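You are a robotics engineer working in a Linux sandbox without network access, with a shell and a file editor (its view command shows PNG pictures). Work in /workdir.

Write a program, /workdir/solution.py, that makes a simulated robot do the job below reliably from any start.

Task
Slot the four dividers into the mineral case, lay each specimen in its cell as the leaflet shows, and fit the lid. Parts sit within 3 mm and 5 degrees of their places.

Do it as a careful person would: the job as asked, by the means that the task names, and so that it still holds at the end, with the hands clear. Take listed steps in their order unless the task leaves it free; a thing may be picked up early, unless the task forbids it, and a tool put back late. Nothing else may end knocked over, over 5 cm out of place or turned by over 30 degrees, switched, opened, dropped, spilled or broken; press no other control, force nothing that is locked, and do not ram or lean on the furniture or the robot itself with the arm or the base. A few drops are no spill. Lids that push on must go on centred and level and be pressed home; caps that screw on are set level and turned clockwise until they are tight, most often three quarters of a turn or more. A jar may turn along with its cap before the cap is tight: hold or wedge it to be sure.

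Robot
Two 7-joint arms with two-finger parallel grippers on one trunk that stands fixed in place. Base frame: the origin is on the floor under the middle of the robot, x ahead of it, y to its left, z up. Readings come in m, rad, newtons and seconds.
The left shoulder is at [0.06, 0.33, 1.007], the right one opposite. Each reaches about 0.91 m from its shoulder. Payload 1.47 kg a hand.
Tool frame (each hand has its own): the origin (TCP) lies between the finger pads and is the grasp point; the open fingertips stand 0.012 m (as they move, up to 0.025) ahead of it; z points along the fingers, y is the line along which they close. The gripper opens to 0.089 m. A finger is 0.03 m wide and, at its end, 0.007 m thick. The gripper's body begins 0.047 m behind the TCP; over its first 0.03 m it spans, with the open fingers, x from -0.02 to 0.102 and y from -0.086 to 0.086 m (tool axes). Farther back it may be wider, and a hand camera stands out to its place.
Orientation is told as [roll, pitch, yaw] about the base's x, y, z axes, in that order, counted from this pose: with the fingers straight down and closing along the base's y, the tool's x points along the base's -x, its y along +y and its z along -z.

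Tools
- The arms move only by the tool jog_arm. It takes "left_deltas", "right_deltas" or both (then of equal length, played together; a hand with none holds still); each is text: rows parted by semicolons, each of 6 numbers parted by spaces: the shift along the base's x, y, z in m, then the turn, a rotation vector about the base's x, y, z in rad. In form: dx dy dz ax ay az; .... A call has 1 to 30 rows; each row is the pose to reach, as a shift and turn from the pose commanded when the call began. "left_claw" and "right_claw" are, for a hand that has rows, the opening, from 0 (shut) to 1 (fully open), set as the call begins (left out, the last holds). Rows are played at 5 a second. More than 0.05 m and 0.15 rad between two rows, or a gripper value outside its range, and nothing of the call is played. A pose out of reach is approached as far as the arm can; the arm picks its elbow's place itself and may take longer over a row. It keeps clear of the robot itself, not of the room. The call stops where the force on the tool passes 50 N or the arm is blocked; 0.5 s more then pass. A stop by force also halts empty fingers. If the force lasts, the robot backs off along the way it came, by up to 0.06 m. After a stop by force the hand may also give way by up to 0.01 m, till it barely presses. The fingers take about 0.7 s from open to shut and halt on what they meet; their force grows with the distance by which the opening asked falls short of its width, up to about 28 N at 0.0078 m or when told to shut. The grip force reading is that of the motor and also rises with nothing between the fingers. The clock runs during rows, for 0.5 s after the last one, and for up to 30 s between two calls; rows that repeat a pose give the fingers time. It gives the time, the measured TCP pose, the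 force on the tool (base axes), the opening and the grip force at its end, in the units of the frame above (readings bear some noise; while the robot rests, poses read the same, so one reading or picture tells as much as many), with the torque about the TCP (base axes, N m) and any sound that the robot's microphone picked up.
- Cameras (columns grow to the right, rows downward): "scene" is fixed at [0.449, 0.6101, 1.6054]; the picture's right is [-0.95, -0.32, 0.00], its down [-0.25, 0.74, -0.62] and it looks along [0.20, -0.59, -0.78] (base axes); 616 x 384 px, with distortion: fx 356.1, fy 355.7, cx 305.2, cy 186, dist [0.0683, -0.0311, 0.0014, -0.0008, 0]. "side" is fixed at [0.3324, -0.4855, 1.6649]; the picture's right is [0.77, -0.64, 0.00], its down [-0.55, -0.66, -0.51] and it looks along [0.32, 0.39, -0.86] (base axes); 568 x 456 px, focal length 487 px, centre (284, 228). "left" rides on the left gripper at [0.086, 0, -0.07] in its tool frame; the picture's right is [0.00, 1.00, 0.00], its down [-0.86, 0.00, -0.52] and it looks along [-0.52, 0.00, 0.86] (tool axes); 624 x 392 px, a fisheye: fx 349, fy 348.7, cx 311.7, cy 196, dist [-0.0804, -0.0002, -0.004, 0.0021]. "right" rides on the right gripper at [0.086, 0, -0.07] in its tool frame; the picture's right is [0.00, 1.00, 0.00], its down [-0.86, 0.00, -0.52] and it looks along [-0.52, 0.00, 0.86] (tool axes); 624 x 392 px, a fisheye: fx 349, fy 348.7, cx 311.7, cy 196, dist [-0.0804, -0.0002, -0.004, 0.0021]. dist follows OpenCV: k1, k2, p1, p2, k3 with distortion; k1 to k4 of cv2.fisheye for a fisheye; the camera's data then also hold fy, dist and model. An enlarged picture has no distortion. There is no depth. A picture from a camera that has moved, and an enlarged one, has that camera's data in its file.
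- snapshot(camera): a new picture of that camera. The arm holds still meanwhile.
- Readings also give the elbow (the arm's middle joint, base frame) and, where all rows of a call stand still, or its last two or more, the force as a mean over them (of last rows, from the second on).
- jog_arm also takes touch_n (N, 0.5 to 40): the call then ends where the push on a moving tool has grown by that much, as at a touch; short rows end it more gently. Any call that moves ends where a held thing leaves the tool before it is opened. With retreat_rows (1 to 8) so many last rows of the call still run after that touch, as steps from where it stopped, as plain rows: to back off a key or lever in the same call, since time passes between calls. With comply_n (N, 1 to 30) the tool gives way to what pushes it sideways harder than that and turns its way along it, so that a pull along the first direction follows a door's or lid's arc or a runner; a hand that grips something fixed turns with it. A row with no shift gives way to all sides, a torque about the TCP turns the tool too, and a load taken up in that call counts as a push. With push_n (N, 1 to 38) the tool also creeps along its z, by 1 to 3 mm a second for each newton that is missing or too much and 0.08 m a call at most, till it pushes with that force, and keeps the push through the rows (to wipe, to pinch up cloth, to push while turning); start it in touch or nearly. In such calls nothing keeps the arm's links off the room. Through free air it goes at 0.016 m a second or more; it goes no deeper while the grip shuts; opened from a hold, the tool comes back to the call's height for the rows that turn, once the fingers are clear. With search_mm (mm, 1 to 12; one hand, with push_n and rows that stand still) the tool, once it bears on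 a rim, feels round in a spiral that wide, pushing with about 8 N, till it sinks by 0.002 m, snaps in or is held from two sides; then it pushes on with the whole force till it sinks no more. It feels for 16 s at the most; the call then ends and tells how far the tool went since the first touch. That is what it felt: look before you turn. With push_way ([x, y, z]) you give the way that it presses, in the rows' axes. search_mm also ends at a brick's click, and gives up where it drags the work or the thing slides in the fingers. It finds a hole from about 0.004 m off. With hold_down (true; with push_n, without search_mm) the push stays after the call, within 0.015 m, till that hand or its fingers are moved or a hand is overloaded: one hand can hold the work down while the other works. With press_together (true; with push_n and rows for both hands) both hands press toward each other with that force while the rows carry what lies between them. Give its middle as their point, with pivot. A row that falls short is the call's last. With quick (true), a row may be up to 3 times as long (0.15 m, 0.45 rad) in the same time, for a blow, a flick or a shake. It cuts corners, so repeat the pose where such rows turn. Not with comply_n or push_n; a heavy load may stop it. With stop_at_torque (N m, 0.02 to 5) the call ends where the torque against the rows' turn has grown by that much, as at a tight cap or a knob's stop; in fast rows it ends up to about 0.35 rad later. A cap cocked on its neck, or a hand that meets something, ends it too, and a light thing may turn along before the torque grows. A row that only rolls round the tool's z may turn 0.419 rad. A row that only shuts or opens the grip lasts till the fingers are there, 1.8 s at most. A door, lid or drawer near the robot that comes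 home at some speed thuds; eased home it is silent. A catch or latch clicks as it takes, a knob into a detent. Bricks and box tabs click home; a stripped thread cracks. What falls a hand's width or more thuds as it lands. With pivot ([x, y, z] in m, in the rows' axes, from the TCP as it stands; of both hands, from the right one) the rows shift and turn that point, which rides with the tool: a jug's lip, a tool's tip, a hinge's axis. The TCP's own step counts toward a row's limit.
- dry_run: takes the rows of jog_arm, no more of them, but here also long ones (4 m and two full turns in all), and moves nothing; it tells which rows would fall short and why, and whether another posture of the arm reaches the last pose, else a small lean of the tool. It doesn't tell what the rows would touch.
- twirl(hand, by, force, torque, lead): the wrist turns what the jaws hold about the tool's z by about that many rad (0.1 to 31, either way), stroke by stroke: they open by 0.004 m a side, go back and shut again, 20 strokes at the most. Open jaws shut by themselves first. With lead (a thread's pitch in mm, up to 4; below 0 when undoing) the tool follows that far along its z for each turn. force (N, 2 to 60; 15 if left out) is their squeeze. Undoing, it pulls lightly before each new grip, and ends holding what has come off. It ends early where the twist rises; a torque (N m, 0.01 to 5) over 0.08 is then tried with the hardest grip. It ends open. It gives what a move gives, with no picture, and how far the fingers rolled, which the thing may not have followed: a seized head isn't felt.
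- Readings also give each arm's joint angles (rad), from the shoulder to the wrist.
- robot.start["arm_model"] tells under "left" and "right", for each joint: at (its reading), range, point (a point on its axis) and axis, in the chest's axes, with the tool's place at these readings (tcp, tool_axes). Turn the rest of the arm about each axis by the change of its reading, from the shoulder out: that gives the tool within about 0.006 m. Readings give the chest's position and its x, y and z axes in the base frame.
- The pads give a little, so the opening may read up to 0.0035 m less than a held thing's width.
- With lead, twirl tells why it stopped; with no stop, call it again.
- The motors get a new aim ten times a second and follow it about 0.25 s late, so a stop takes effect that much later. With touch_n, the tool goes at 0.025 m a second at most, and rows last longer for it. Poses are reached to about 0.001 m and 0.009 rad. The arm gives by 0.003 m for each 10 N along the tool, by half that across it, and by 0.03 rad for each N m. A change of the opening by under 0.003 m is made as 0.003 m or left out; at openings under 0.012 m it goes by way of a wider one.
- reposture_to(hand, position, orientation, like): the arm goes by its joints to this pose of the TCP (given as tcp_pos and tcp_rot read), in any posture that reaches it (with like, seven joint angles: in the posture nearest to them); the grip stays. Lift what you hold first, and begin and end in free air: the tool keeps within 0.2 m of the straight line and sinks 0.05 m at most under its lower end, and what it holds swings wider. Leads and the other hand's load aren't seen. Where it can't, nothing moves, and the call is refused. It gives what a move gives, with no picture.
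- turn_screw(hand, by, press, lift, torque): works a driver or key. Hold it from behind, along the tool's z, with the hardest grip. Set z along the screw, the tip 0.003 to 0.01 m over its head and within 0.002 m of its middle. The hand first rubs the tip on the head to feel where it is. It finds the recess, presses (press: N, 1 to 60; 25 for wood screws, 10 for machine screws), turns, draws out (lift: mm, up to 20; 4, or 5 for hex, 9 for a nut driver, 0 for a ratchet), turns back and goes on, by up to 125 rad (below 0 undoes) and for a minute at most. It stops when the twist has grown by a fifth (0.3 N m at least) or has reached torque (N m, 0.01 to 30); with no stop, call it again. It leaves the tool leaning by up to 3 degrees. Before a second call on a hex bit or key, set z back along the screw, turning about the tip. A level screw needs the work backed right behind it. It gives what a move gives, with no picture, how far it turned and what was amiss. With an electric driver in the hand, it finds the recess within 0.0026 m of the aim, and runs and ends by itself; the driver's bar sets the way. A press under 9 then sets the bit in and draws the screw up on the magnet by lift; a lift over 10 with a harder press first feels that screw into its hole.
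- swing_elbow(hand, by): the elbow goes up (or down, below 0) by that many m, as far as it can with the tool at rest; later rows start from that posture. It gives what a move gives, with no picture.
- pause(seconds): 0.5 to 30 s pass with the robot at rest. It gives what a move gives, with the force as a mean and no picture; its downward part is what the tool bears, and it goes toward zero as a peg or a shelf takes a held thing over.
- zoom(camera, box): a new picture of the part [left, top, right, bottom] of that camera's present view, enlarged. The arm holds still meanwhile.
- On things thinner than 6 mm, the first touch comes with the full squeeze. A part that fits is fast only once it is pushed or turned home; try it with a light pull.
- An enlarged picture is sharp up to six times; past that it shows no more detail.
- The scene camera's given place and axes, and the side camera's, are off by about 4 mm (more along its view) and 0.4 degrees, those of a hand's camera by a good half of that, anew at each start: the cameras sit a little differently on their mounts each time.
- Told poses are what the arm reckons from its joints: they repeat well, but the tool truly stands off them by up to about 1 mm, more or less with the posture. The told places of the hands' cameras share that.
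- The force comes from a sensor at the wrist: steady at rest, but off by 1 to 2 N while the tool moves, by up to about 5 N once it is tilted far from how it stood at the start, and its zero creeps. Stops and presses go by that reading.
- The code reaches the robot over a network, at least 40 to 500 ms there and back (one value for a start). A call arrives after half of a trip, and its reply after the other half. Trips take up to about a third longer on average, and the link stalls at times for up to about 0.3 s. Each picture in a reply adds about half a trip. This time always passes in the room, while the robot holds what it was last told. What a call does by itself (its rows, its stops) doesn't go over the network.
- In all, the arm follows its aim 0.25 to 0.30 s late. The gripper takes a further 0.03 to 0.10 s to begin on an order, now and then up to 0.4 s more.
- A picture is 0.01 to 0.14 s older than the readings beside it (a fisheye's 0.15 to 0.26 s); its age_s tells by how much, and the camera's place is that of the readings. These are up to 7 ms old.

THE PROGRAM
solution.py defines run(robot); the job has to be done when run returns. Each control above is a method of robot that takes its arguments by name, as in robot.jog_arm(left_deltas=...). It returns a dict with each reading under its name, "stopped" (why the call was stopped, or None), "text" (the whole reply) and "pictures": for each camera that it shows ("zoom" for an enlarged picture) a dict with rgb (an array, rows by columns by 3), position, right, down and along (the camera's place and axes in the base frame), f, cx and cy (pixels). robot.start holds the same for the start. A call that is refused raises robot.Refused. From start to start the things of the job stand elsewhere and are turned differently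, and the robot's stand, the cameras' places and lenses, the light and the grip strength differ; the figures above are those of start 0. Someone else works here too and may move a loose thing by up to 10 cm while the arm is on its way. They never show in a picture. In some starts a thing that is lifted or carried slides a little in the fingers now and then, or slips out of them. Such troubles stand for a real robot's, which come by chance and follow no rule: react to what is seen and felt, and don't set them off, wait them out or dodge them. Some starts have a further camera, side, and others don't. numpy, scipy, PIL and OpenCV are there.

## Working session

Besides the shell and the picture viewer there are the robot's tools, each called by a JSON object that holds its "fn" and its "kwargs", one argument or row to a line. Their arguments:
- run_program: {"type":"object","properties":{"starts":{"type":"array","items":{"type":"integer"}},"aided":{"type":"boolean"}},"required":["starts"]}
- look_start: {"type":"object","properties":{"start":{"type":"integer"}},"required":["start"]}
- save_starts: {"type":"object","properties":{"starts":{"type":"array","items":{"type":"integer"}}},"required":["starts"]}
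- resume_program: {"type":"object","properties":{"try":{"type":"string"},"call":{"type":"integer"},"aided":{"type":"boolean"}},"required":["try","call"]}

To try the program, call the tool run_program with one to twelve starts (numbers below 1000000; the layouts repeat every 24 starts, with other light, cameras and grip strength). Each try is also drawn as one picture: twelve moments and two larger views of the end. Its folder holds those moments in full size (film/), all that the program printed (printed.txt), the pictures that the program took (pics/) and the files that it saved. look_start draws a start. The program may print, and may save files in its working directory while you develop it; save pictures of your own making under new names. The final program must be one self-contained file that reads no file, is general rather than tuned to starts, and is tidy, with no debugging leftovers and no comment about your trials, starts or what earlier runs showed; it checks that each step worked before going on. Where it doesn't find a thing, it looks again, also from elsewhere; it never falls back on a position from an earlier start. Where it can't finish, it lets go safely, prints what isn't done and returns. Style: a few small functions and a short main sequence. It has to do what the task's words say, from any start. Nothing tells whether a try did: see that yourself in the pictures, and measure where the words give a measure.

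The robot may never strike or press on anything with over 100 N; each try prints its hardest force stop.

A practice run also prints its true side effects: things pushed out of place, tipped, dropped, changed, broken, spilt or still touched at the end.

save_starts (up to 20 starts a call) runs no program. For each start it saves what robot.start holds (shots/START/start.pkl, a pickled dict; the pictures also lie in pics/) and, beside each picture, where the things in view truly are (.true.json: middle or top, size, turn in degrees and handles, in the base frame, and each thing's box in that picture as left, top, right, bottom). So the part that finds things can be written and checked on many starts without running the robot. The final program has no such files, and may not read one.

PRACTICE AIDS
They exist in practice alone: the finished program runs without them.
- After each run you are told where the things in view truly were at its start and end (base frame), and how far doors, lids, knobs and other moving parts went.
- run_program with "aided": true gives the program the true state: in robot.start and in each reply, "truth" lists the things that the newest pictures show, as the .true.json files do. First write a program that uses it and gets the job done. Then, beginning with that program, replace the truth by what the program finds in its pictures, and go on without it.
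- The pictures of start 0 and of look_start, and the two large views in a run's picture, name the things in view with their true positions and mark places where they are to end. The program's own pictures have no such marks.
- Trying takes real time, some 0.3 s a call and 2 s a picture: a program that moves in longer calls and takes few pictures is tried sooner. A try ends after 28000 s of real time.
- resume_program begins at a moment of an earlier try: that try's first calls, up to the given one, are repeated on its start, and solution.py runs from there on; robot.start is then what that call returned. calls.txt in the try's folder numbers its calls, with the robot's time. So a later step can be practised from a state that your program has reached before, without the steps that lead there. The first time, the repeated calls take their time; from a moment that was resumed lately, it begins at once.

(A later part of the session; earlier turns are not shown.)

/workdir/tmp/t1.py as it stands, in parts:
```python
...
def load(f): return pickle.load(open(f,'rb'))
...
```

```bash
cd /workdir; cat tmp/t1.py; cat tmp/grid.py; head -60 tmp/summ.txt; cat shots/0/pics/000_scene.true.json | head -80
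```

```text
import pickle,os,time
for f in ('head','geom','view'): exec(open(f'src/{f}.py').read())
def load(f): return pickle.load(open(f,'rb'))
COL=np.array([[178,62,52],[62,110,66],[240,238,230],[68,78,160],[232,222,90],[135,80,160],[245,155,170],[55,50,48],[245,150,60]],float)
CREAM=np.array([230,212,178.])
def tint(a,b):
    d=np.log(np.add(a,12))-np.log(np.add(b,12)); return d/(d@d)*1.5
CELLS=[(a*.06,b*.068) for a in(1,0,-1) for b in (1,0,-1)]
CASE=[(box((.198,.222,.039),(0,0,.0195)),np.array([2,0,-2.]))]+[(box((.0141,.0238,0),(*c,.009)),tint(k,CREAM)) for i,(c,k) in enumerate(zip(CELLS,COL)) if i!=2]
cal=np.load('tmp/cal1.npy')[:6]; M=pose(cal[:3],cal[3:])
def draw(v,T,bodies,reach=0.001,s=2):
    im=cv2.resize(np.clip(v.rgb[:,:,::-1],0,255).astype(np.uint8),None,fx=s,fy=s,interpolation=cv2.INTER_CUBIC)
    for c,t in bodies:
        h=cv2.convexHull((((v.pixels(put(T,c))+.5)*s-.5)*16).clip(-1e6,1e6).astype(np.int32))
        cv2.polylines(im,[h],True,(0,255,0),1,cv2.LINE_AA,4)
        _,f,n,cl=edges(v,T,c,t,reach)
        for q,k in zip(f,cl): cv2.circle(im,tuple((((q+.5)*s-.5)*16).astype(int)),24,(0,0,255) if k>.3 else (255,0,255),-1,cv2.LINE_AA,4)
    return im
if __name__=='__main__':
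  T0=pose((0.6759,-0.0448,0.748))
  for d,names in (('006_start1',[f'c{k}' for k in range(12)]),('008_start1',[f't{k}' for k in range(44)])):
    for n in names:
        f=f'runs/{d}/{n}.pkl'
        if not os.path.exists(f): continue
        v=View(load(f),M); t=time.time()
        T,q=fit([v],T0,CASE,[.01,.01,.01,.03,.03,.03])
        D=inv(T0)@T
        print(n,(D[:3,3]*1e3).round(2),(turn_of(D)*1e3).round(1),round(q,2),round(time.time()-t,3))
        if n=='t11': cv2.imwrite('tmp/v1.png',draw(v,T,CASE))
import sys,cv2,numpy as np
out,cols,scale=sys.argv[1],int(sys.argv[2]),float(sys.argv[3])
ims=[cv2.imread(f) for f in sys.argv[4:]]
h=max(i.shape[0] for i in ims); w=max(i.shape[1] for i in ims)
o=[]
for f,i in zip(sys.argv[4:],ims):
    c=np.zeros((h,w,3),np.uint8); c[:i.shape[0],:i.shape[1]]=i
    c=cv2.resize(c,None,fx=scale,fy=scale,interpolation=cv2.INTER_AREA if scale<1 else cv2.INTER_CUBIC)
    cv2.putText(c,f.split('/')[-1][:-4],(4,16),0,0.55,(0,255,255),1,cv2.LINE_AA); o.append(c)
while len(o)%cols: o.append(np.zeros_like(o[0]))
cv2.imwrite(out,np.vstack([np.hstack(o[i:i+cols]) for i in range(0,len(o),cols)]))
===== 0 ['scene', 'right', 'left', 'side'] [0.437, 0.1551, 1.013] [0.3869, -0.2538, 1.0809] [0.002, 0.0, 0.002] [0.002, 0.0, 0.0] [-0.0001, 0.0001, 1.007] [1.0, 0.0004, 0.0]
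   amethyst specimen [0.712, -0.344, 0.759] [0.036, 0.028, 0.022] 40.0 0 [0.748, 0.77]
   blue craft board [0.685, 0.005, 0.748] [0.78, 0.32, 0.016] -90.0 0 [0.74, 0.756]
   calcite specimen [0.632, -0.26, 0.759] [0.036, 0.032, 0.022] -107.0 0 [0.748, 0.77]
   glazed case lid [0.748, 0.315, 0.764] [0.222, 0.198, 0.033] 174.0 0 [0.748, 0.781]
   jasper specimen [0.562, -0.232, 0.759] [0.035, 0.029, 0.022] 66.0 0 [0.748, 0.77]
   long divider [0.55, 0.27, 0.76] [0.207, 0.004, 0.024] -90.0 0 [0.748, 0.772]
   long divider [0.59, 0.27, 0.76] [0.207, 0.004, 0.024] -90.0 0 [0.748, 0.772]
   malachite specimen [0.667, -0.403, 0.751] [0.038, 0.029, 0.022] -151.0 0 [0.74, 0.762]
   mineral case [0.674, 0.005, 0.767] [0.222, 0.199, 0.039] -90.0 0 [0.748, 0.787]
   obsidian specimen [0.699, -0.211, 0.759] [0.037, 0.029, 0.022] -88.0 0 [0.748, 0.77]
   quartz specimen [0.708, -0.272, 0.759] [0.035, 0.031, 0.022] 8.0 0 [0.748, 0.77]
   rhodonite specimen [0.593, -0.393, 0.756] [0.036, 0.032, 0.021] 76.0 24 [0.738, 0.775]
   short divider [0.77, -0.26, 0.76] [0.183, 0.004, 0.024] -90.0 0 [0.748, 0.772]
   short divider [0.81, -0.26, 0.76] [0.183, 0.004, 0.024] -90.0 0 [0.748, 0.772]
   sodalite specimen [0.785, -0.384, 0.759] [0.038, 0.03, 0.022] -11.0 0 [0.748, 0.77]
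   sulphur specimen [0.632, -0.185, 0.759] [0.034, 0.03, 0.021] -113.0 0 [0.748, 0.769]
===== 1 ['scene', 'right', 'left', 'side'] [0.4434, 0.1319, 1.0612] [0.2931, -0.6558, 1.0404] [0.0, 0.0, 0.0] [0.0, 0.0, 0.0] [0.0002, -0.0, 1.0072] [1.0, 0.0004, 0.0]
   amethyst specimen [0.595, -0.366, 0.759] [0.036, 0.028, 0.022] 63.0 0 [0.748, 0.77]
   blue craft board [0.685, -0.045, 0.748] [0.78, 0.32, 0.016] -90.0 0 [0.74, 0.756]
   calcite specimen [0.721, -0.293, 0.759] [0.036, 0.032, 0.022] 6.0 0 [0.748, 0.77]
   glazed case lid [0.73, 0.225, 0.764] [0.222, 0.198, 0.033] -90.0 0 [0.748, 0.781]
   jasper specimen [0.657, -0.43, 0.759] [0.035, 0.029, 0.022] -156.0 0 [0.748, 0.77]
   long divider [0.55, 0.22, 0.76] [0.207, 0.004, 0.024] -90.0 0 [0.748, 0.772]
   long divider [0.59, 0.22, 0.76] [0.207, 0.004, 0.024] -90.0 0 [0.748, 0.772]
   malachite specimen [0.589, -0.245, 0.759] [0.038, 0.029, 0.022] 164.0 0 [0.748, 0.77]
   mineral case [0.675, -0.045, 0.767] [0.222, 0.199, 0.039] -90.0 0 [0.748, 0.787]
   obsidian specimen [0.75, -0.448, 0.755] [0.037, 0.029, 0.022] -38.0 26 [0.735, 0.775]
   quartz specimen [0.73, -0.241, 0.759] [0.035, 0.031, 0.022] 160.0 0 [0.748, 0.77]
   rhodonite specimen [0.563, -0.31, 0.759] [0.036, 0.032, 0.021] -104.0 0 [0.748, 0.769]
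   short divider [0.77, -0.31, 0.76] [0.183, 0.004, 0.024] -90.0 0 [0.748, 0.772]
   short divider [0.81, -0.31, 0.76] [0.183, 0.004, 0.024] -90.0 0 [0.748, 0.772]
   sodalite specimen [0.713, -0.371, 0.759] [0.038, 0.03, 0.022] -49.0 0 [0.748, 0.77]
   sulphur specimen [0.651, -0.237, 0.759] [0.034, 0.03, 0.021] -19.0 0 [0.748, 0.769]
===== 2 ['scene', 'right', 'left', 'side'] [0.3774, 0.1038, 1.0873] [0.4498, -0.2281, 1.0069] [-0.004, 0.004, 0.0] [-0.002, 0.0, 0.002] [-0.0001, -0.0001, 1.007] [1.0, 0.0004, 0.0]
   amethyst specimen [0.619, -0.205, 0.759] [0.036, 0.028, 0.022] -77.0 0 [0.748, 0.77]
   calcite specimen [0.622, -0.351, 0.751] [0.036, 0.032, 0.022] 119.0 0 [0.74, 0.762]
   glazed case lid [0.769, 0.395, 0.763] [0.222, 0.198, 0.033] 96.0 3 [0.739, 0.788]
   jasper specimen [0.685, -0.347, 0.754] [0.035, 0.029, 0.022] -176.0 27 [0.737, 0.772]
   long divider [0.55, 0.32, 0.76] [0.207, 0.004, 0.024] -90.0 0 [0.748, 0.772]
   long divider [0.59, 0.32, 0.76] [0.207, 0.004, 0.024] -90.0 0 [0.748, 0.772]
   malachite specimen [0.564, -0.135, 0.759] [0.038, 0.029, 0.022] -63.0 0 [0.748, 0.77]
   mineral case [0.674, 0.055, 0.767] [0.222, 0.199, 0.039] -90.0 0 [0.748, 0.787]
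   obsidian specimen [0.701, -0.136, 0.759] [0.037, 0.029, 0.022] -66.0 0 [0.748, 0.77]
   quartz specimen [0.67, -0.203, 0.759] [0.035, 0.031, 0.022] 100.0 0 [0.748, 0.77]
   rhodonite specimen [0.72, -0.285, 0.759] [0.036, 0.032, 0.021] 40.0 0 [0.748, 0.769]
   short divider [0.77, -0.21, 0.76] [0.183, 0.004, 0.024] -90.0 0 [0.748, 0.772]
   short divider [0.81, -0.21, 0.76] [0.183, 0.004, 0.024] -90.0 0 [0.748, 0.772]
   sodalite specimen [0.779, -0.335, 0.759] [0.038, 0.03, 0.022] 164.0 0 [0.748, 0.77]
   sulphur specimen [0.558, -0.343, 0.756] [0.034, 0.03, 0.021] -38.0 29 [0.735, 0.776]
===== 3 ['scene', 'right', 'left', 'side'] [0.461, 0.0417, 0.9996] [0.3789, -0.2657, 1.1008] [0.0, 0.0, 0.0] [0.0, -0.002, 0.0] [0.0001, -0.0001, 1.007] [1.0, 0.0004, 0.0]
   amethyst specimen [0.563, -0.432, 0.759] [0.036, 0.028, 0.022] -102.0 0 [0.748, 0.77]
   blue craft board [0.685, -0.095, 0.748] [0.78, 0.32, 0.016] -90.0 0 [0.74, 0.756]
   calcite specimen [0.632, -0.36, 0.759] [0.036, 0.032, 0.022] -107.0 0 [0.748, 0.77]
   glazed case lid [0.73, 0.175, 0.764] [0.222, 0.198, 0.033] -90.0 0 [0.748, 0.781]
   jasper specimen [0.632, -0.433, 0.759] [0.035, 0.029, 0.022] -85.0 0 [0.748, 0.77]
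   long divider [0.55, 0.17, 0.76] [0.207, 0.004, 0.024] -90.0 0 [0.748, 0.772]
   long divider [0.59, 0.17, 0.76] [0.207, 0.004, 0.024] -90.0 0 [0.748, 0.772]
   malachite specimen [0.564, -0.285, 0.759] [0.038, 0.029, 0.022] -63.0 0 [0.748, 0.77]
   mineral case [0.675, -0.095, 0.767] [0.222, 0.199, 0.039] -90.0 0 [0.748, 0.787]
{"time_s": 0.0, "things": [{"name": "mineral case", "centre": [0.674, 0.005, 0.767], "size": [0.222, 0.199, 0.039], "yaw": -90.0, "tilt": 0, "foot_top_z": [0.748, 0.787], "box": [247, 150, 336, 232]}, {"name": "long divider", "centre": [0.55, 0.27, 0.76], "size": [0.207, 0.004, 0.024], "yaw": -90.0, "tilt": 0, "foot_top_z": [0.748, 0.772], "box": [291, 245, 319, 326]}, {"name": "short divider", "centre": [0.77, -0.26, 0.76], "size": [0.183, 0.004, 0.024], "yaw": -90.0, "tilt": 0, "foot_top_z": [0.748, 0.772], "box": [284, 106, 303, 145]}, {"name": "long divider", "centre": [0.59, 0.27, 0.76], "size": [0.207, 0.004, 0.024], "yaw": -90.0, "tilt": 0, "foot_top_z": [0.748, 0.772], "box": [275, 241, 305, 321]}, {"name": "short divider", "centre": [0.81, -0.26, 0.76], "size": [0.183, 0.004, 0.024], "yaw": -90.0, "tilt": 0, "foot_top_z": [0.748, 0.772], "box": [273, 104, 292, 143]}, {"name": "jasper specimen", "centre": [0.562, -0.232, 0.759], "size": [0.035, 0.029, 0.022], "yaw": 66.0, "tilt": 0, "foot_top_z": [0.748, 0.77], "box": [345, 141, 355, 150]}, {"name": "malachite specimen", "centre": [0.667, -0.403, 0.751], "size": [0.038, 0.029, 0.022], "yaw": -151.0, "tilt": 0, "foot_top_z": [0.74, 0.762], "box": [328, 104, 339, 112]}, {"name": "quartz specimen", "centre": [0.708, -0.272, 0.759], "size": [0.035, 0.031, 0.022], "yaw": 8.0, "tilt": 0, "foot_top_z": [0.748, 0.77], "box": [307, 124, 317, 132]}, {"name": "sodalite specimen", "centre": [0.785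, -0.384, 0.759], "size": [0.038, 0.03, 0.022], "yaw": -11.0, "tilt": 0, "foot_top_z": [0.748, 0.77], "box": [296, 99, 305, 107]}, {"name": "sulphur specimen", "centre": [0.632, -0.185, 0.759], "size": [0.034, 0.03, 0.021], "yaw": -113.0, "tilt": 0, "foot_top_z": [0.748, 0.769], "box": [321, 145, 330, 154]}, {"name": "amethyst specimen", "centre": [0.712, -0.344, 0.759], "size": [0.036, 0.028, 0.022], "yaw": 40.0, "tilt": 0, "foot_top_z": [0.748, 0.77], "box": [312, 110, 321, 119]}, {"name": "rhodonite specimen", "centre": [0.593, -0.393, 0.756], "size": [0.036, 0.032, 0.021], "yaw": 76.0, "tilt": 24, "foot_top_z": [0.738, 0.775], "box": [347, 110, 356, 117]}, {"name": "obsidian specimen", "centre": [0.699, -0.211, 0.759], "size": [0.037, 0.029, 0.022], "yaw": -88.0, "tilt": 0, "foot_top_z": [0.748, 0.77], "box": [304, 136, 313, 145]}, {"name": "calcite specimen", "centre": [0.632, -0.26, 0.759], "size": [0.036, 0.032, 0.022], "yaw": -107.0, "tilt": 0, "foot_top_z": [0.748, 0.77], "box": [327, 131, 337, 140]}, {"name": "glazed case lid", "centre": [0.748, 0.315, 0.764], "size": [0.222, 0.198, 0.033], "yaw": 174.0, "tilt": 0, "foot_top_z": [0.748, 0.781], "box": [163, 229, 283, 335]}, {"name": "blue craft board", "centre": [0.685, 0.005, 0.748], "size": [0.78, 0.32, 0.016], "yaw": -90.0, "tilt": 0, "foot_top_z": [0.74, 0.756], "box": [178, 102, 370, 340]}]}
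```

View /workdir/start0/pics/000_scene.png

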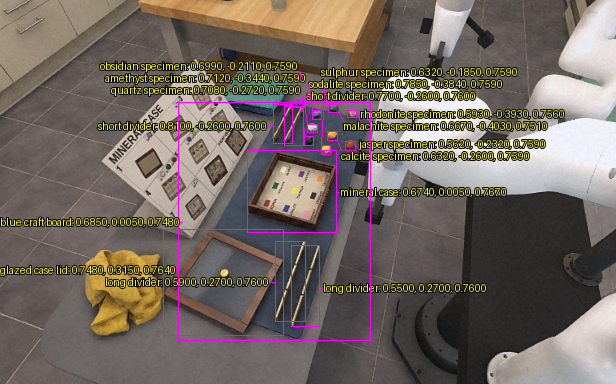

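```bash
cd /workdir; ls runs/005_start0 runs/006_start1 runs/007_start1 | tr '\n' ' '; python3 tmp/grid.py tmp/v1.png 3 0.8 runs/006_start1/{c0,c5,s0,d0,e0,l0}.png; python3 tmp/grid.py tmp/v2.png 3 0.8 $(ls runs/007_start1/{g*,h*,own*}.png | head -9)
```

```text
runs/005_start0: b0.pkl b0.png b1.pkl b1.png b2.pkl b2.png b3.pkl b3.png b4.pkl b4.png c0.pkl c0.png c1.pkl c1.png c2.pkl c2.png c3.pkl c3.png c4.pkl c4.png c5.pkl c5.png c6.pkl c6.png c7.pkl c7.png c8.pkl c8.png c9.pkl c9.png calls.txt film film.png pics printed.txt solution.py  runs/006_start1: c0.pkl c0.png c1.pkl c1.png c10.pkl c10.png c11.pkl c11.png c2.pkl c2.png c3.pkl c3.png c4.pkl c4.png c5.pkl c5.png c6.pkl c6.png c7.pkl c7.png c8.pkl c8.png c9.pkl c9.png calls.txt d0.pkl d0.png d1.pkl d1.png d2.pkl d2.png d3.pkl d3.png d4.pkl d4.png e0.pkl e0.png e1.pkl e1.png e2.pkl e2.png e3.pkl e3.png e4.pkl e4.png film film.png k0.pkl k0.png k1.pkl k1.png k2.pkl k2.png k3.pkl k3.png k4.pkl k4.png l0.pkl l0.png l1.pkl l1.png l2.pkl l2.png l3.pkl l3.png l4.pkl l4.png pics printed.txt s0.pkl s0.png s2.pkl s2.png s3.pkl s3.png solution.py  runs/007_start1: calls.txt film film.png g0_0.05.pkl g0_0.05.png g0_0.45.pkl g0_0.45.png g0_1.pkl g0_1.png g1_0.05.pkl g1_0.05.png g1_0.45.pkl g1_0.45.png g1_1.pkl g1_1.png h0_0.05.pkl h0_0.05.png h0_0.45.pkl h0_0.45.png h0_1.pkl h0_1.png h1_0.05.pkl h1_0.05.png h1_0.45.pkl h1_0.45.png h1_1.pkl h1_1.png leaf0.pkl leaf0.png leaf1.pkl leaf1.png leafq0.pkl leafq0.png leafq1.pkl leafq1.png leafq2.pkl leafq2.png leafq3.pkl leafq3.png own0_0.05.pkl own0_0.05.png own0_0.45.pkl own0_0.45.png own0_1.pkl own0_1.png own1_0.05.pkl own1_0.05.png own1_0.45.pkl own1_0.45.png own1_1.pkl own1_1.png pics printed.txt solution.py 
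```

View /workdir/tmp/v1.png

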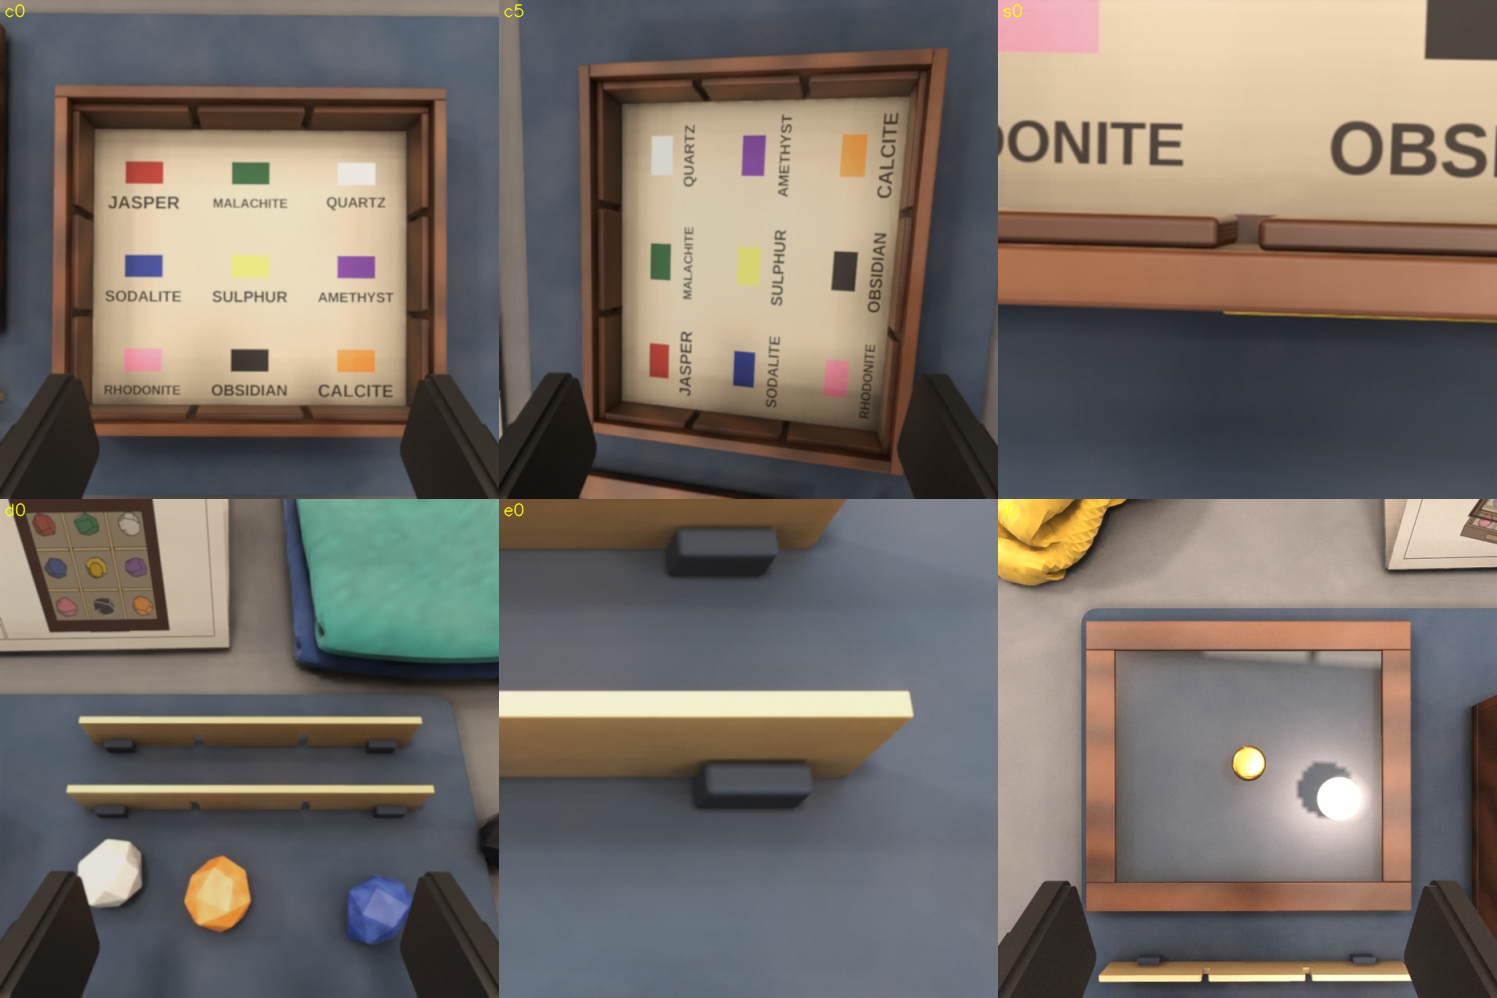

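View /workdir/tmp/v2.png

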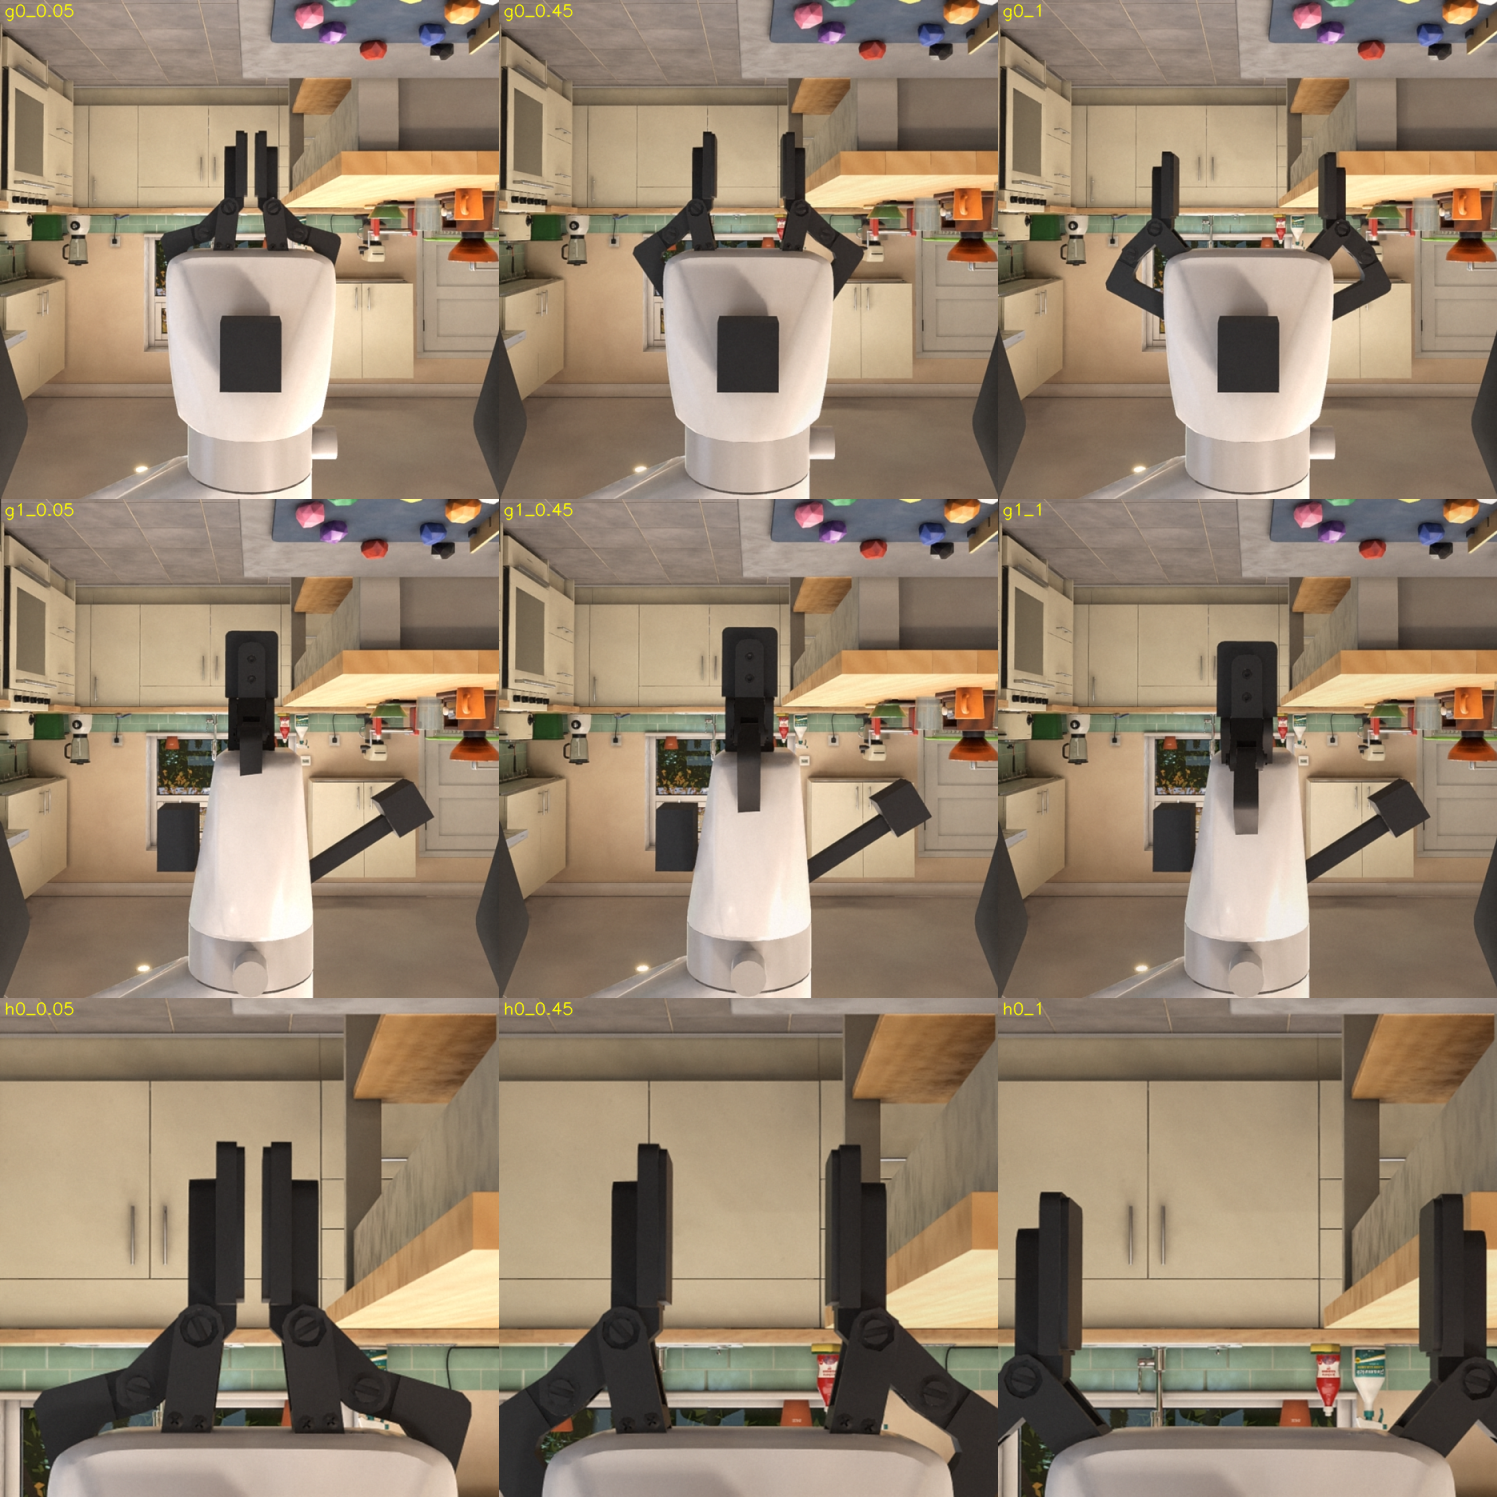

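```bash
cd /workdir; python3 tmp/grid.py tmp/v1.png 3 1 runs/007_start1/{leaf0,leaf1,leafq0,leafq1,leafq2,leafq3}.png; python3 tmp/grid.py tmp/v2.png 3 0.9 runs/005_start0/b{0,1,2,3,4}.png
```

```text
(no output)
```

View /workdir/tmp/v1.png

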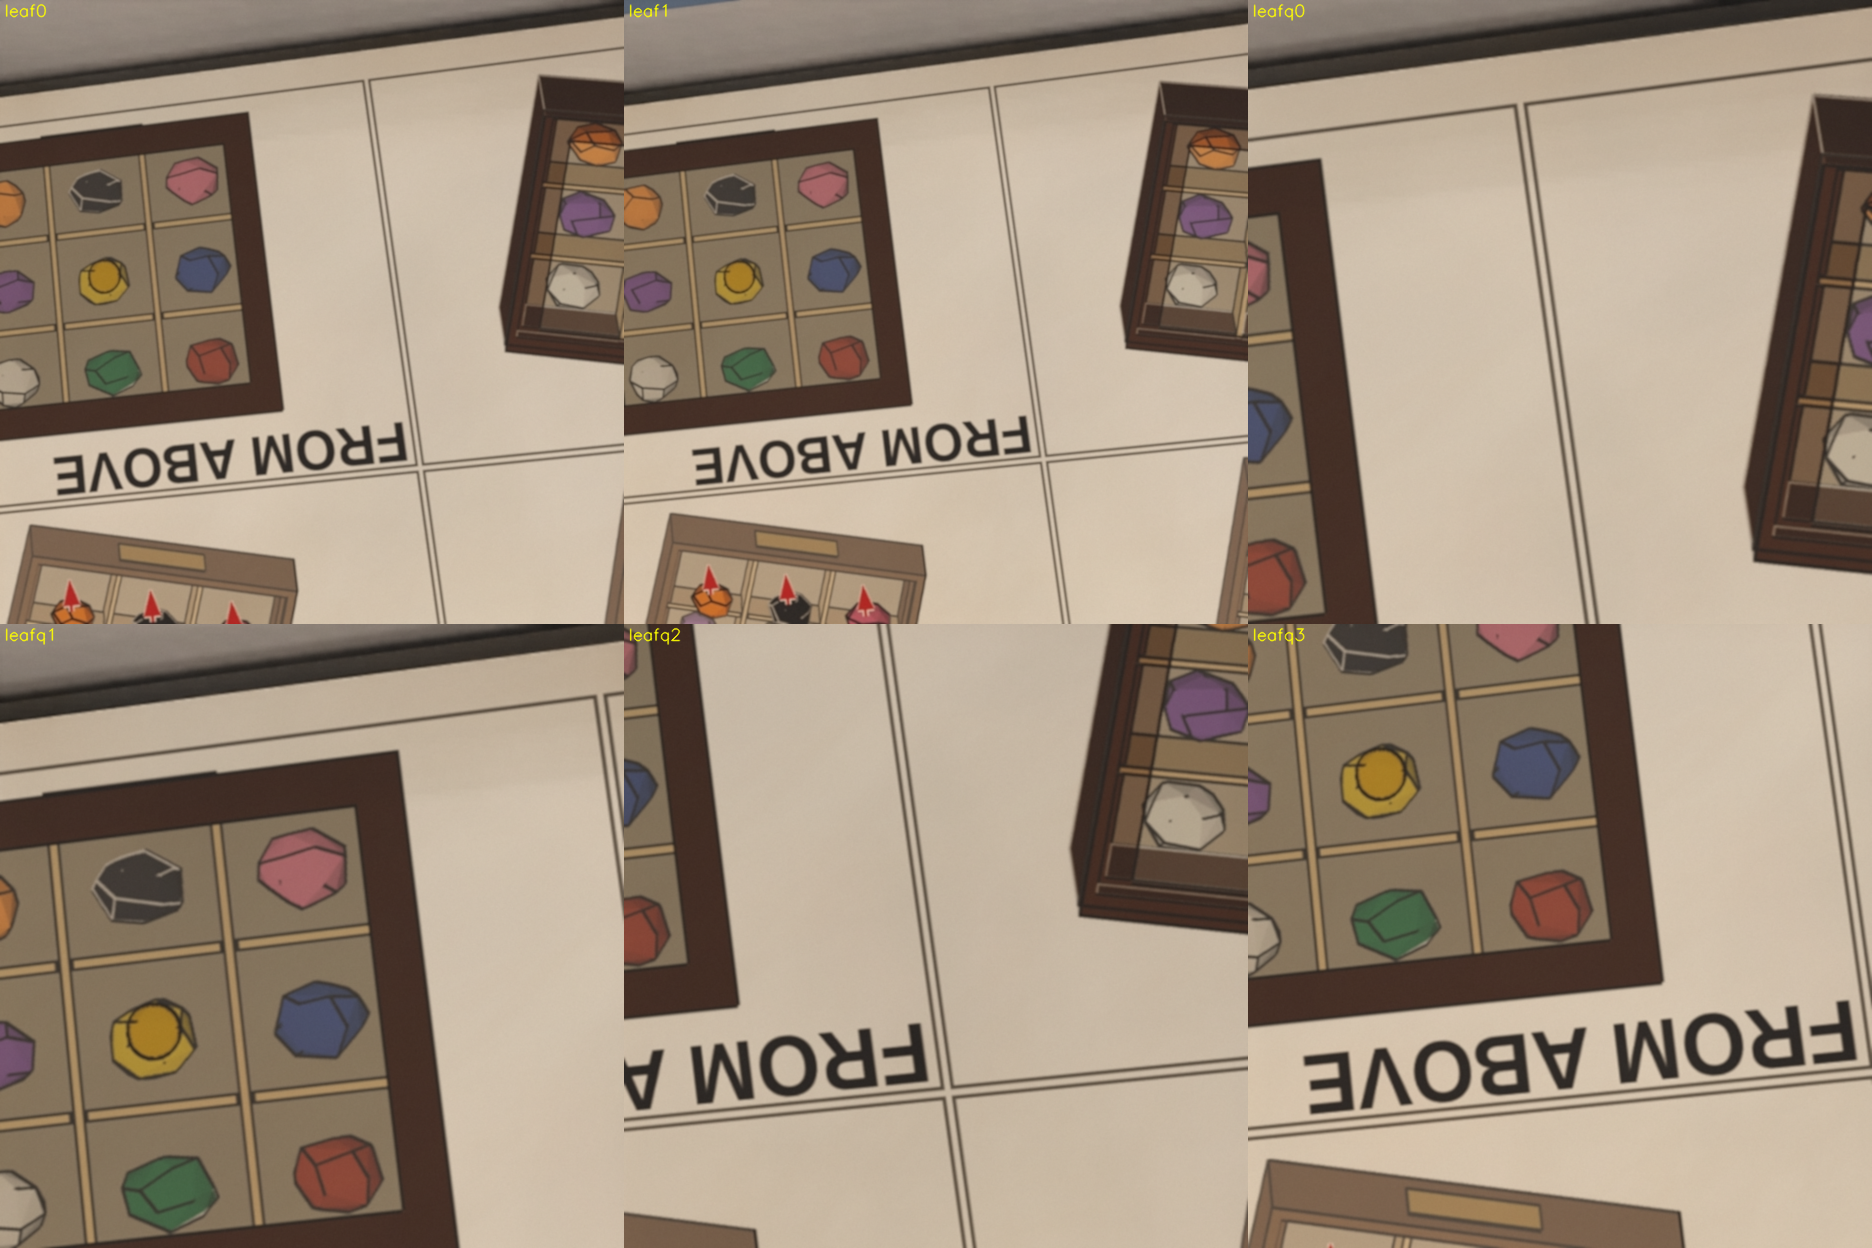

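View /workdir/tmp/v2.png

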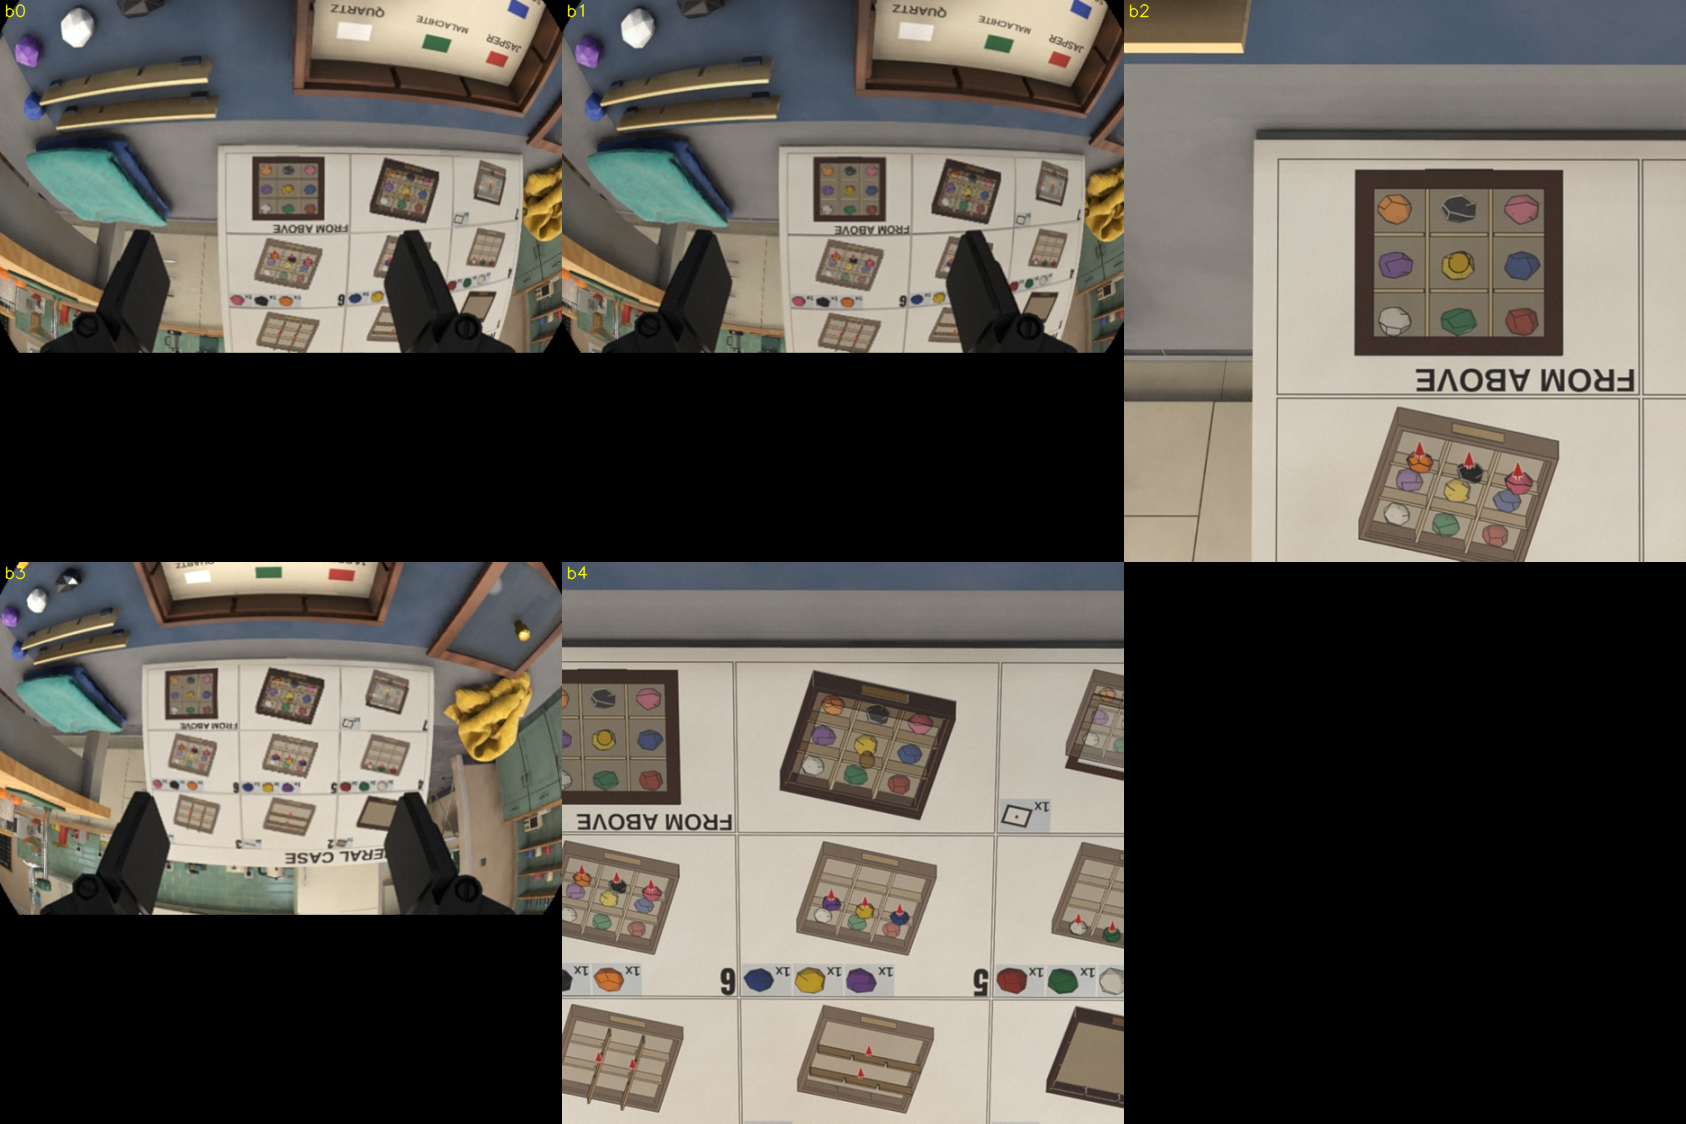

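```bash
cd /workdir; python3 tmp/grid.py tmp/v2.png 3 1 runs/007_start1/own*.png; python3 - <<'E'
import pickle,glob
for f in sorted(glob.glob('runs/007_start1/own*.pkl')):
    p=pickle.load(open(f,'rb')); print(f,p['hand'],p['box'],p['width'],p['f'],p['rgb'].shape, [k for k in p])
E
grep -A16 "===== 16" tmp/summ.txt; cat runs/008_start1/printed.txt | head -50
```

```text
runs/007_start1/own0_0.05.pkl right None 0.0043 349.0 (392, 624, 3) ['position', 'right', 'down', 'along', 'f', 'cx', 'cy', 'fy', 'dist', 'model', 'age_s', 'rgb', 'tcp', 'R', 'hand', 'box', 'width']
runs/007_start1/own0_0.45.pkl right None 0.0402 349.0 (392, 624, 3) ['position', 'right', 'down', 'along', 'f', 'cx', 'cy', 'fy', 'dist', 'model', 'age_s', 'rgb', 'tcp', 'R', 'hand', 'box', 'width']
runs/007_start1/own0_1.pkl right None 0.0889 349.0 (392, 624, 3) ['position', 'right', 'down', 'along', 'f', 'cx', 'cy', 'fy', 'dist', 'model', 'age_s', 'rgb', 'tcp', 'R', 'hand', 'box', 'width']
runs/007_start1/own1_0.05.pkl right None 0.0039 349.0 (392, 624, 3) ['position', 'right', 'down', 'along', 'f', 'cx', 'cy', 'fy', 'dist', 'model', 'age_s', 'rgb', 'tcp', 'R', 'hand', 'box', 'width']
runs/007_start1/own1_0.45.pkl right None 0.0402 349.0 (392, 624, 3) ['position', 'right', 'down', 'along', 'f', 'cx', 'cy', 'fy', 'dist', 'model', 'age_s', 'rgb', 'tcp', 'R', 'hand', 'box', 'width']
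runs/007_start1/own1_1.pkl right None 0.0889 349.0 (392, 624, 3) ['position', 'right', 'down', 'along', 'f', 'cx', 'cy', 'fy', 'dist', 'model', 'age_s', 'rgb', 'tcp', 'R', 'hand', 'box', 'width']
===== 16 ['scene', 'right', 'left', 'side'] [0.5272, 0.0857, 0.9997] [0.4313, -0.3968, 1.027] [0.0, 0.002, 0.001] [0.002, 0.0, -0.002] [-0.0, 0.0001, 1.007] [1.0, 0.0, 0.0]
   amethyst specimen [0.624, -0.481, 0.759] [0.036, 0.028, 0.022] -75.0 0 [0.748, 0.77]
   blue craft board [0.735, -0.145, 0.748] [0.78, 0.32, 0.016] -90.0 0 [0.74, 0.756]
   calcite specimen [0.748, -0.48, 0.759] [0.036, 0.032, 0.022] 37.0 0 [0.748, 0.77]
   glazed case lid [0.813, 0.195, 0.764] [0.222, 0.198, 0.033] 105.0 0 [0.748, 0.781]
   jasper specimen [0.719, -0.558, 0.751] [0.035, 0.029, 0.022] -95.0 0 [0.74, 0.762]
   long divider [0.6, 0.12, 0.76] [0.207, 0.004, 0.024] -90.0 0 [0.748, 0.772]
   long divider [0.64, 0.12, 0.76] [0.207, 0.004, 0.024] -90.0 0 [0.748, 0.772]
   malachite specimen [0.614, -0.335, 0.759] [0.038, 0.029, 0.022] -63.0 0 [0.748, 0.77]
   mineral case [0.725, -0.145, 0.767] [0.222, 0.199, 0.039] -90.0 0 [0.748, 0.787]
   obsidian specimen [0.689, -0.46, 0.759] [0.037, 0.029, 0.022] -171.0 0 [0.748, 0.77]
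   quartz specimen [0.631, -0.546, 0.755] [0.035, 0.031, 0.022] -13.0 53 [0.736, 0.775]
   rhodonite specimen [0.613, -0.41, 0.759] [0.036, 0.032, 0.021] -104.0 0 [0.748, 0.769]
   short divider [0.82, -0.41, 0.76] [0.183, 0.004, 0.024] -90.0 0 [0.748, 0.772]
   short divider [0.86, -0.41, 0.76] [0.183, 0.004, 0.024] -90.0 0 [0.748, 0.772]
   sodalite specimen [0.786, -0.545, 0.755] [0.038, 0.03, 0.022] -99.0 24 [0.737, 0.774]
   sulphur specimen [0.679, -0.357, 0.759] [0.034, 0.03, 0.021] 128.0 0 [0.748, 0.769]
left [0.45 0.35 1.08] err [0.5 0.1 0.3] [-0.1 -0.3 -0.1] st 0.449 None F [0.2, -0.2, 0.1] w 0.0889 0.1 q7 1.503 t 8.3 []
left [0.3  0.62 1.08] err [-0.8  0.  -0.3] [0.1 0.4 0.1] st 0.439 None F [0.1, -0.2, 0.2] w 0.0889 0.1 q7 0.368 t 10.8 []
right [ 0.5  -0.3   1.05] err [ 0.2  0.4 -0.4] [-0.1  0.1 -0.2] st 0.466 None F [0.5, 0.0, 0.3] w 0.0889 0.1 q7 0.089 t 16.2 []
right [ 0.64  -0.045  0.86 ] err [-0.8 -0.6  0.2] [-0.   0.1  0.2] st 0.503 None F [0.2, 0.3, 0.1] w 0.0889 0.1 q7 0.681 t 19.1 []
0 zero cmd [0. 0. 0. 0. 0. 0.] err [ 0.  -0.2  0.2 -0.  -0.  -2. ]
1 zero cmd [0. 0. 0. 0. 0. 0.] err [ 0.  -0.2  0.2 -0.  -0.  -2. ]
2 zero cmd [0. 0. 0. 0. 0. 0.] err [ 0.  -0.2  0.2 -0.  -0.  -2. ]
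3 zero cmd [0. 0. 0. 0. 0. 0.] err [ 0.  -0.2  0.2 -0.  -0.  -2. ]
pause [ 0.  -0.2  0.2]
pause [ 0.  -0.2  0.2]
pause [ 0.  -0.2  0.2]
4 x+.2 cmd [0.2 0.  0.  0.  0.  0. ] err [-0.2 -0.2  0.2 -0.  -0.  -2. ]
5 x+.2 cmd [0.4 0.  0.  0.  0.  0. ] err [-0.2  0.1  0.1 -0.  -0.  -2. ]
6 x+.2 cmd [0.6 0.  0.  0.  0.  0. ] err [-0.4  0.1  0.4 -0.  -0.  -2. ]
7 x+.2 cmd [0.8 0.  0.  0.  0.  0. ] err [-0.6  0.1  0.3 -0.  -0.  -2. ]
8 x+.2 cmd [1. 0. 0. 0. 0. 0.] err [ 0.6 -0.3  0.4 -0.  -0.  -2. ]
9 x+.2 cmd [1.2 0.  0.  0.  0.  0. ] err [ 0.3 -0.3  0.3 -0.  -0.  -2. ]
10 y+.2 cmd [1.2 0.2 0.  0.  0.  0. ] err [ 0.3 -0.5  0.4 -0.  -0.  -2. ]
11 y+.2 cmd [1.2 0.4 0.  0.  0.  0. ] err [ 0.6  0.1  0.2 -0.  -0.  -2. ]
12 y+.2 cmd [1.2 0.6 0.  0.  0.  0. ] err [ 0.6 -0.1  0.3 -0.  -0.  -2. ]
13 y+.2 cmd [1.2 0.8 0.  0.  0.  0. ] err [ 0.6 -0.3  0.3 -0.  -0.  -2. ]
14 y+.2 cmd [1.2 1.  0.  0.  0.  0. ] err [ 0.6 -0.5  0.3 -0.  -0.  -2. ]
15 y+.2 cmd [1.2 1.2 0.  0.  0.  0. ] err [ 0.6 -0.7  0.3 -0.  -0.  -2. ]
16 rz+2 cmd [1.2 1.2 0.  0.  0.  2. ] err [ 0.7 -0.7  0.3 -0.  -0.  -4. ]
17 rz+2 cmd [1.2 1.2 0.  0.  0.  4. ] err [ 0.6 -0.7  0.3 -0.  -0.  -6. ]
18 rz+2 cmd [1.2 1.2 0.  0.  0.  6. ] err [-0.2 -0.3  0.5  0.  -0.   1. ]
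19 rz+2 cmd [1.2 1.2 0.  0.  0.  8. ] err [-0.2 -0.3  0.5  0.  -0.  -1. ]
20 rz+2 cmd [ 1.2  1.2  0.   0.   0.  10. ] err [-0.2 -0.3  0.5  0.  -0.  -3. ]
21 rz+2 cmd [ 1.2  1.2  0.   0.   0.  12. ] err [-0.2 -0.3  0.5  0.  -0.  -5. ]
22 z-2 cmd [ 1.2  1.2 -2.   0.   0.  12. ] err [-0.1 -0.3  0.5  0.  -0.  -5. ]
23 z-2 cmd [ 1.2  1.2 -4.   0.   0.  12. ] err [-0.1 -0.   0.1  0.  -0.  -5. ]
24 z-2 cmd [ 1.2  1.2 -6.   0.   0.  12. ] err [-0.   0.1  0.2  0.  -0.  -5. ]
25 z-2 cmd [ 1.2  1.2 -8.   0.   0.  12. ] err [-0.  -0.1  0.3  0.  -0.  -5. ]
26 z-2 cmd [  1.2   1.2 -10.    0.    0.   12. ] err [ 0.4  0.4 -0.   0.  -0.  -5. ]
27 z-2 cmd [  1.2   1.2 -12.    0.    0.   12. ] err [ 0.3  0.2 -0.1  0.  -0.  -5. ]
28 z+2 touch cmd [  1.2   1.2 -10.    0.    0.   12. ] err [ 0.1  0.3  0.1  0.  -0.  -5. ]
29 z+2 touch cmd [ 1.2  1.2 -8.   0.   0.  12. ] err [ 0.2  0.3  0.4  0.  -0.  -5. ]
30 z+2 touch cmd [ 1.2  1.2 -6.   0.   0.  12. ] err [ 0.3  0.3  0.2  0.  -0.  -5. ]
31 z+2 touch cmd [ 1.2  1.2 -4.   0.   0.  12. ] err [ 0.2  0.4  0.2  0.  -0.  -5. ]
32 y+20 cmd [ 1.2 21.2 -4.   0.   0.  12. ] err [ 0.1  0.3  0.3 -0.  -0.  -3. ]
33 y-20 cmd [ 1.2  1.2 -4.   0.   0.  12. ] err [ 0.5 -0.8 -0.3  0.  -0.  -5. ]
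34 y-20 cmd [  1.2 -18.8  -4.    0.    0.   12. ] err [ 0.6 -0.5 -0.   0.  -0.  -5. ]
35 y+20 cmd [ 1.2  1.2 -4.   0.   0.  12. ] err [-0.2  0.4 -0.1 -0.  -0.  -3. ]
36 y+20 cmd [ 1.2 21.2 -4.   0.   0.  12. ] err [ 0.2  0.2 -0.3  0.  -0.  -5. ]
37 y-20 cmd [ 1.2  1.2 -4.   0.   0.  12. ] err [ 0.1 -0.1  0.2  0.  -2.  -5. ]
38 y-20 cmd [  1.2 -18.8  -4.    0.    0.   12. ] err [ 0.9 -0.1 -0.3  0.  -0.  -5. ]
39 y+20 cmd [ 1.2  1.2 -4.   0.   0.  12. ] err [ 0.1  0.3  0.2 -0.  -0.  -3. ]
40 y+20 cmd [ 1.2 21.2 -4.   0.   0.  12. ] err [ 0.2  0.1  0.3  0.  -0.  -5. ]
41 y-20 cmd [ 1.2  1.2 -4.   0.   0.  12. ] err [-0.1  0.2  0.3  0.  -0.  -5. ]
42 y-20 cmd [  1.2 -18.8  -4.    0.    0.   12. ] err [ 0.1 -0.5 -0.1  0.  -0.  -5. ]
```

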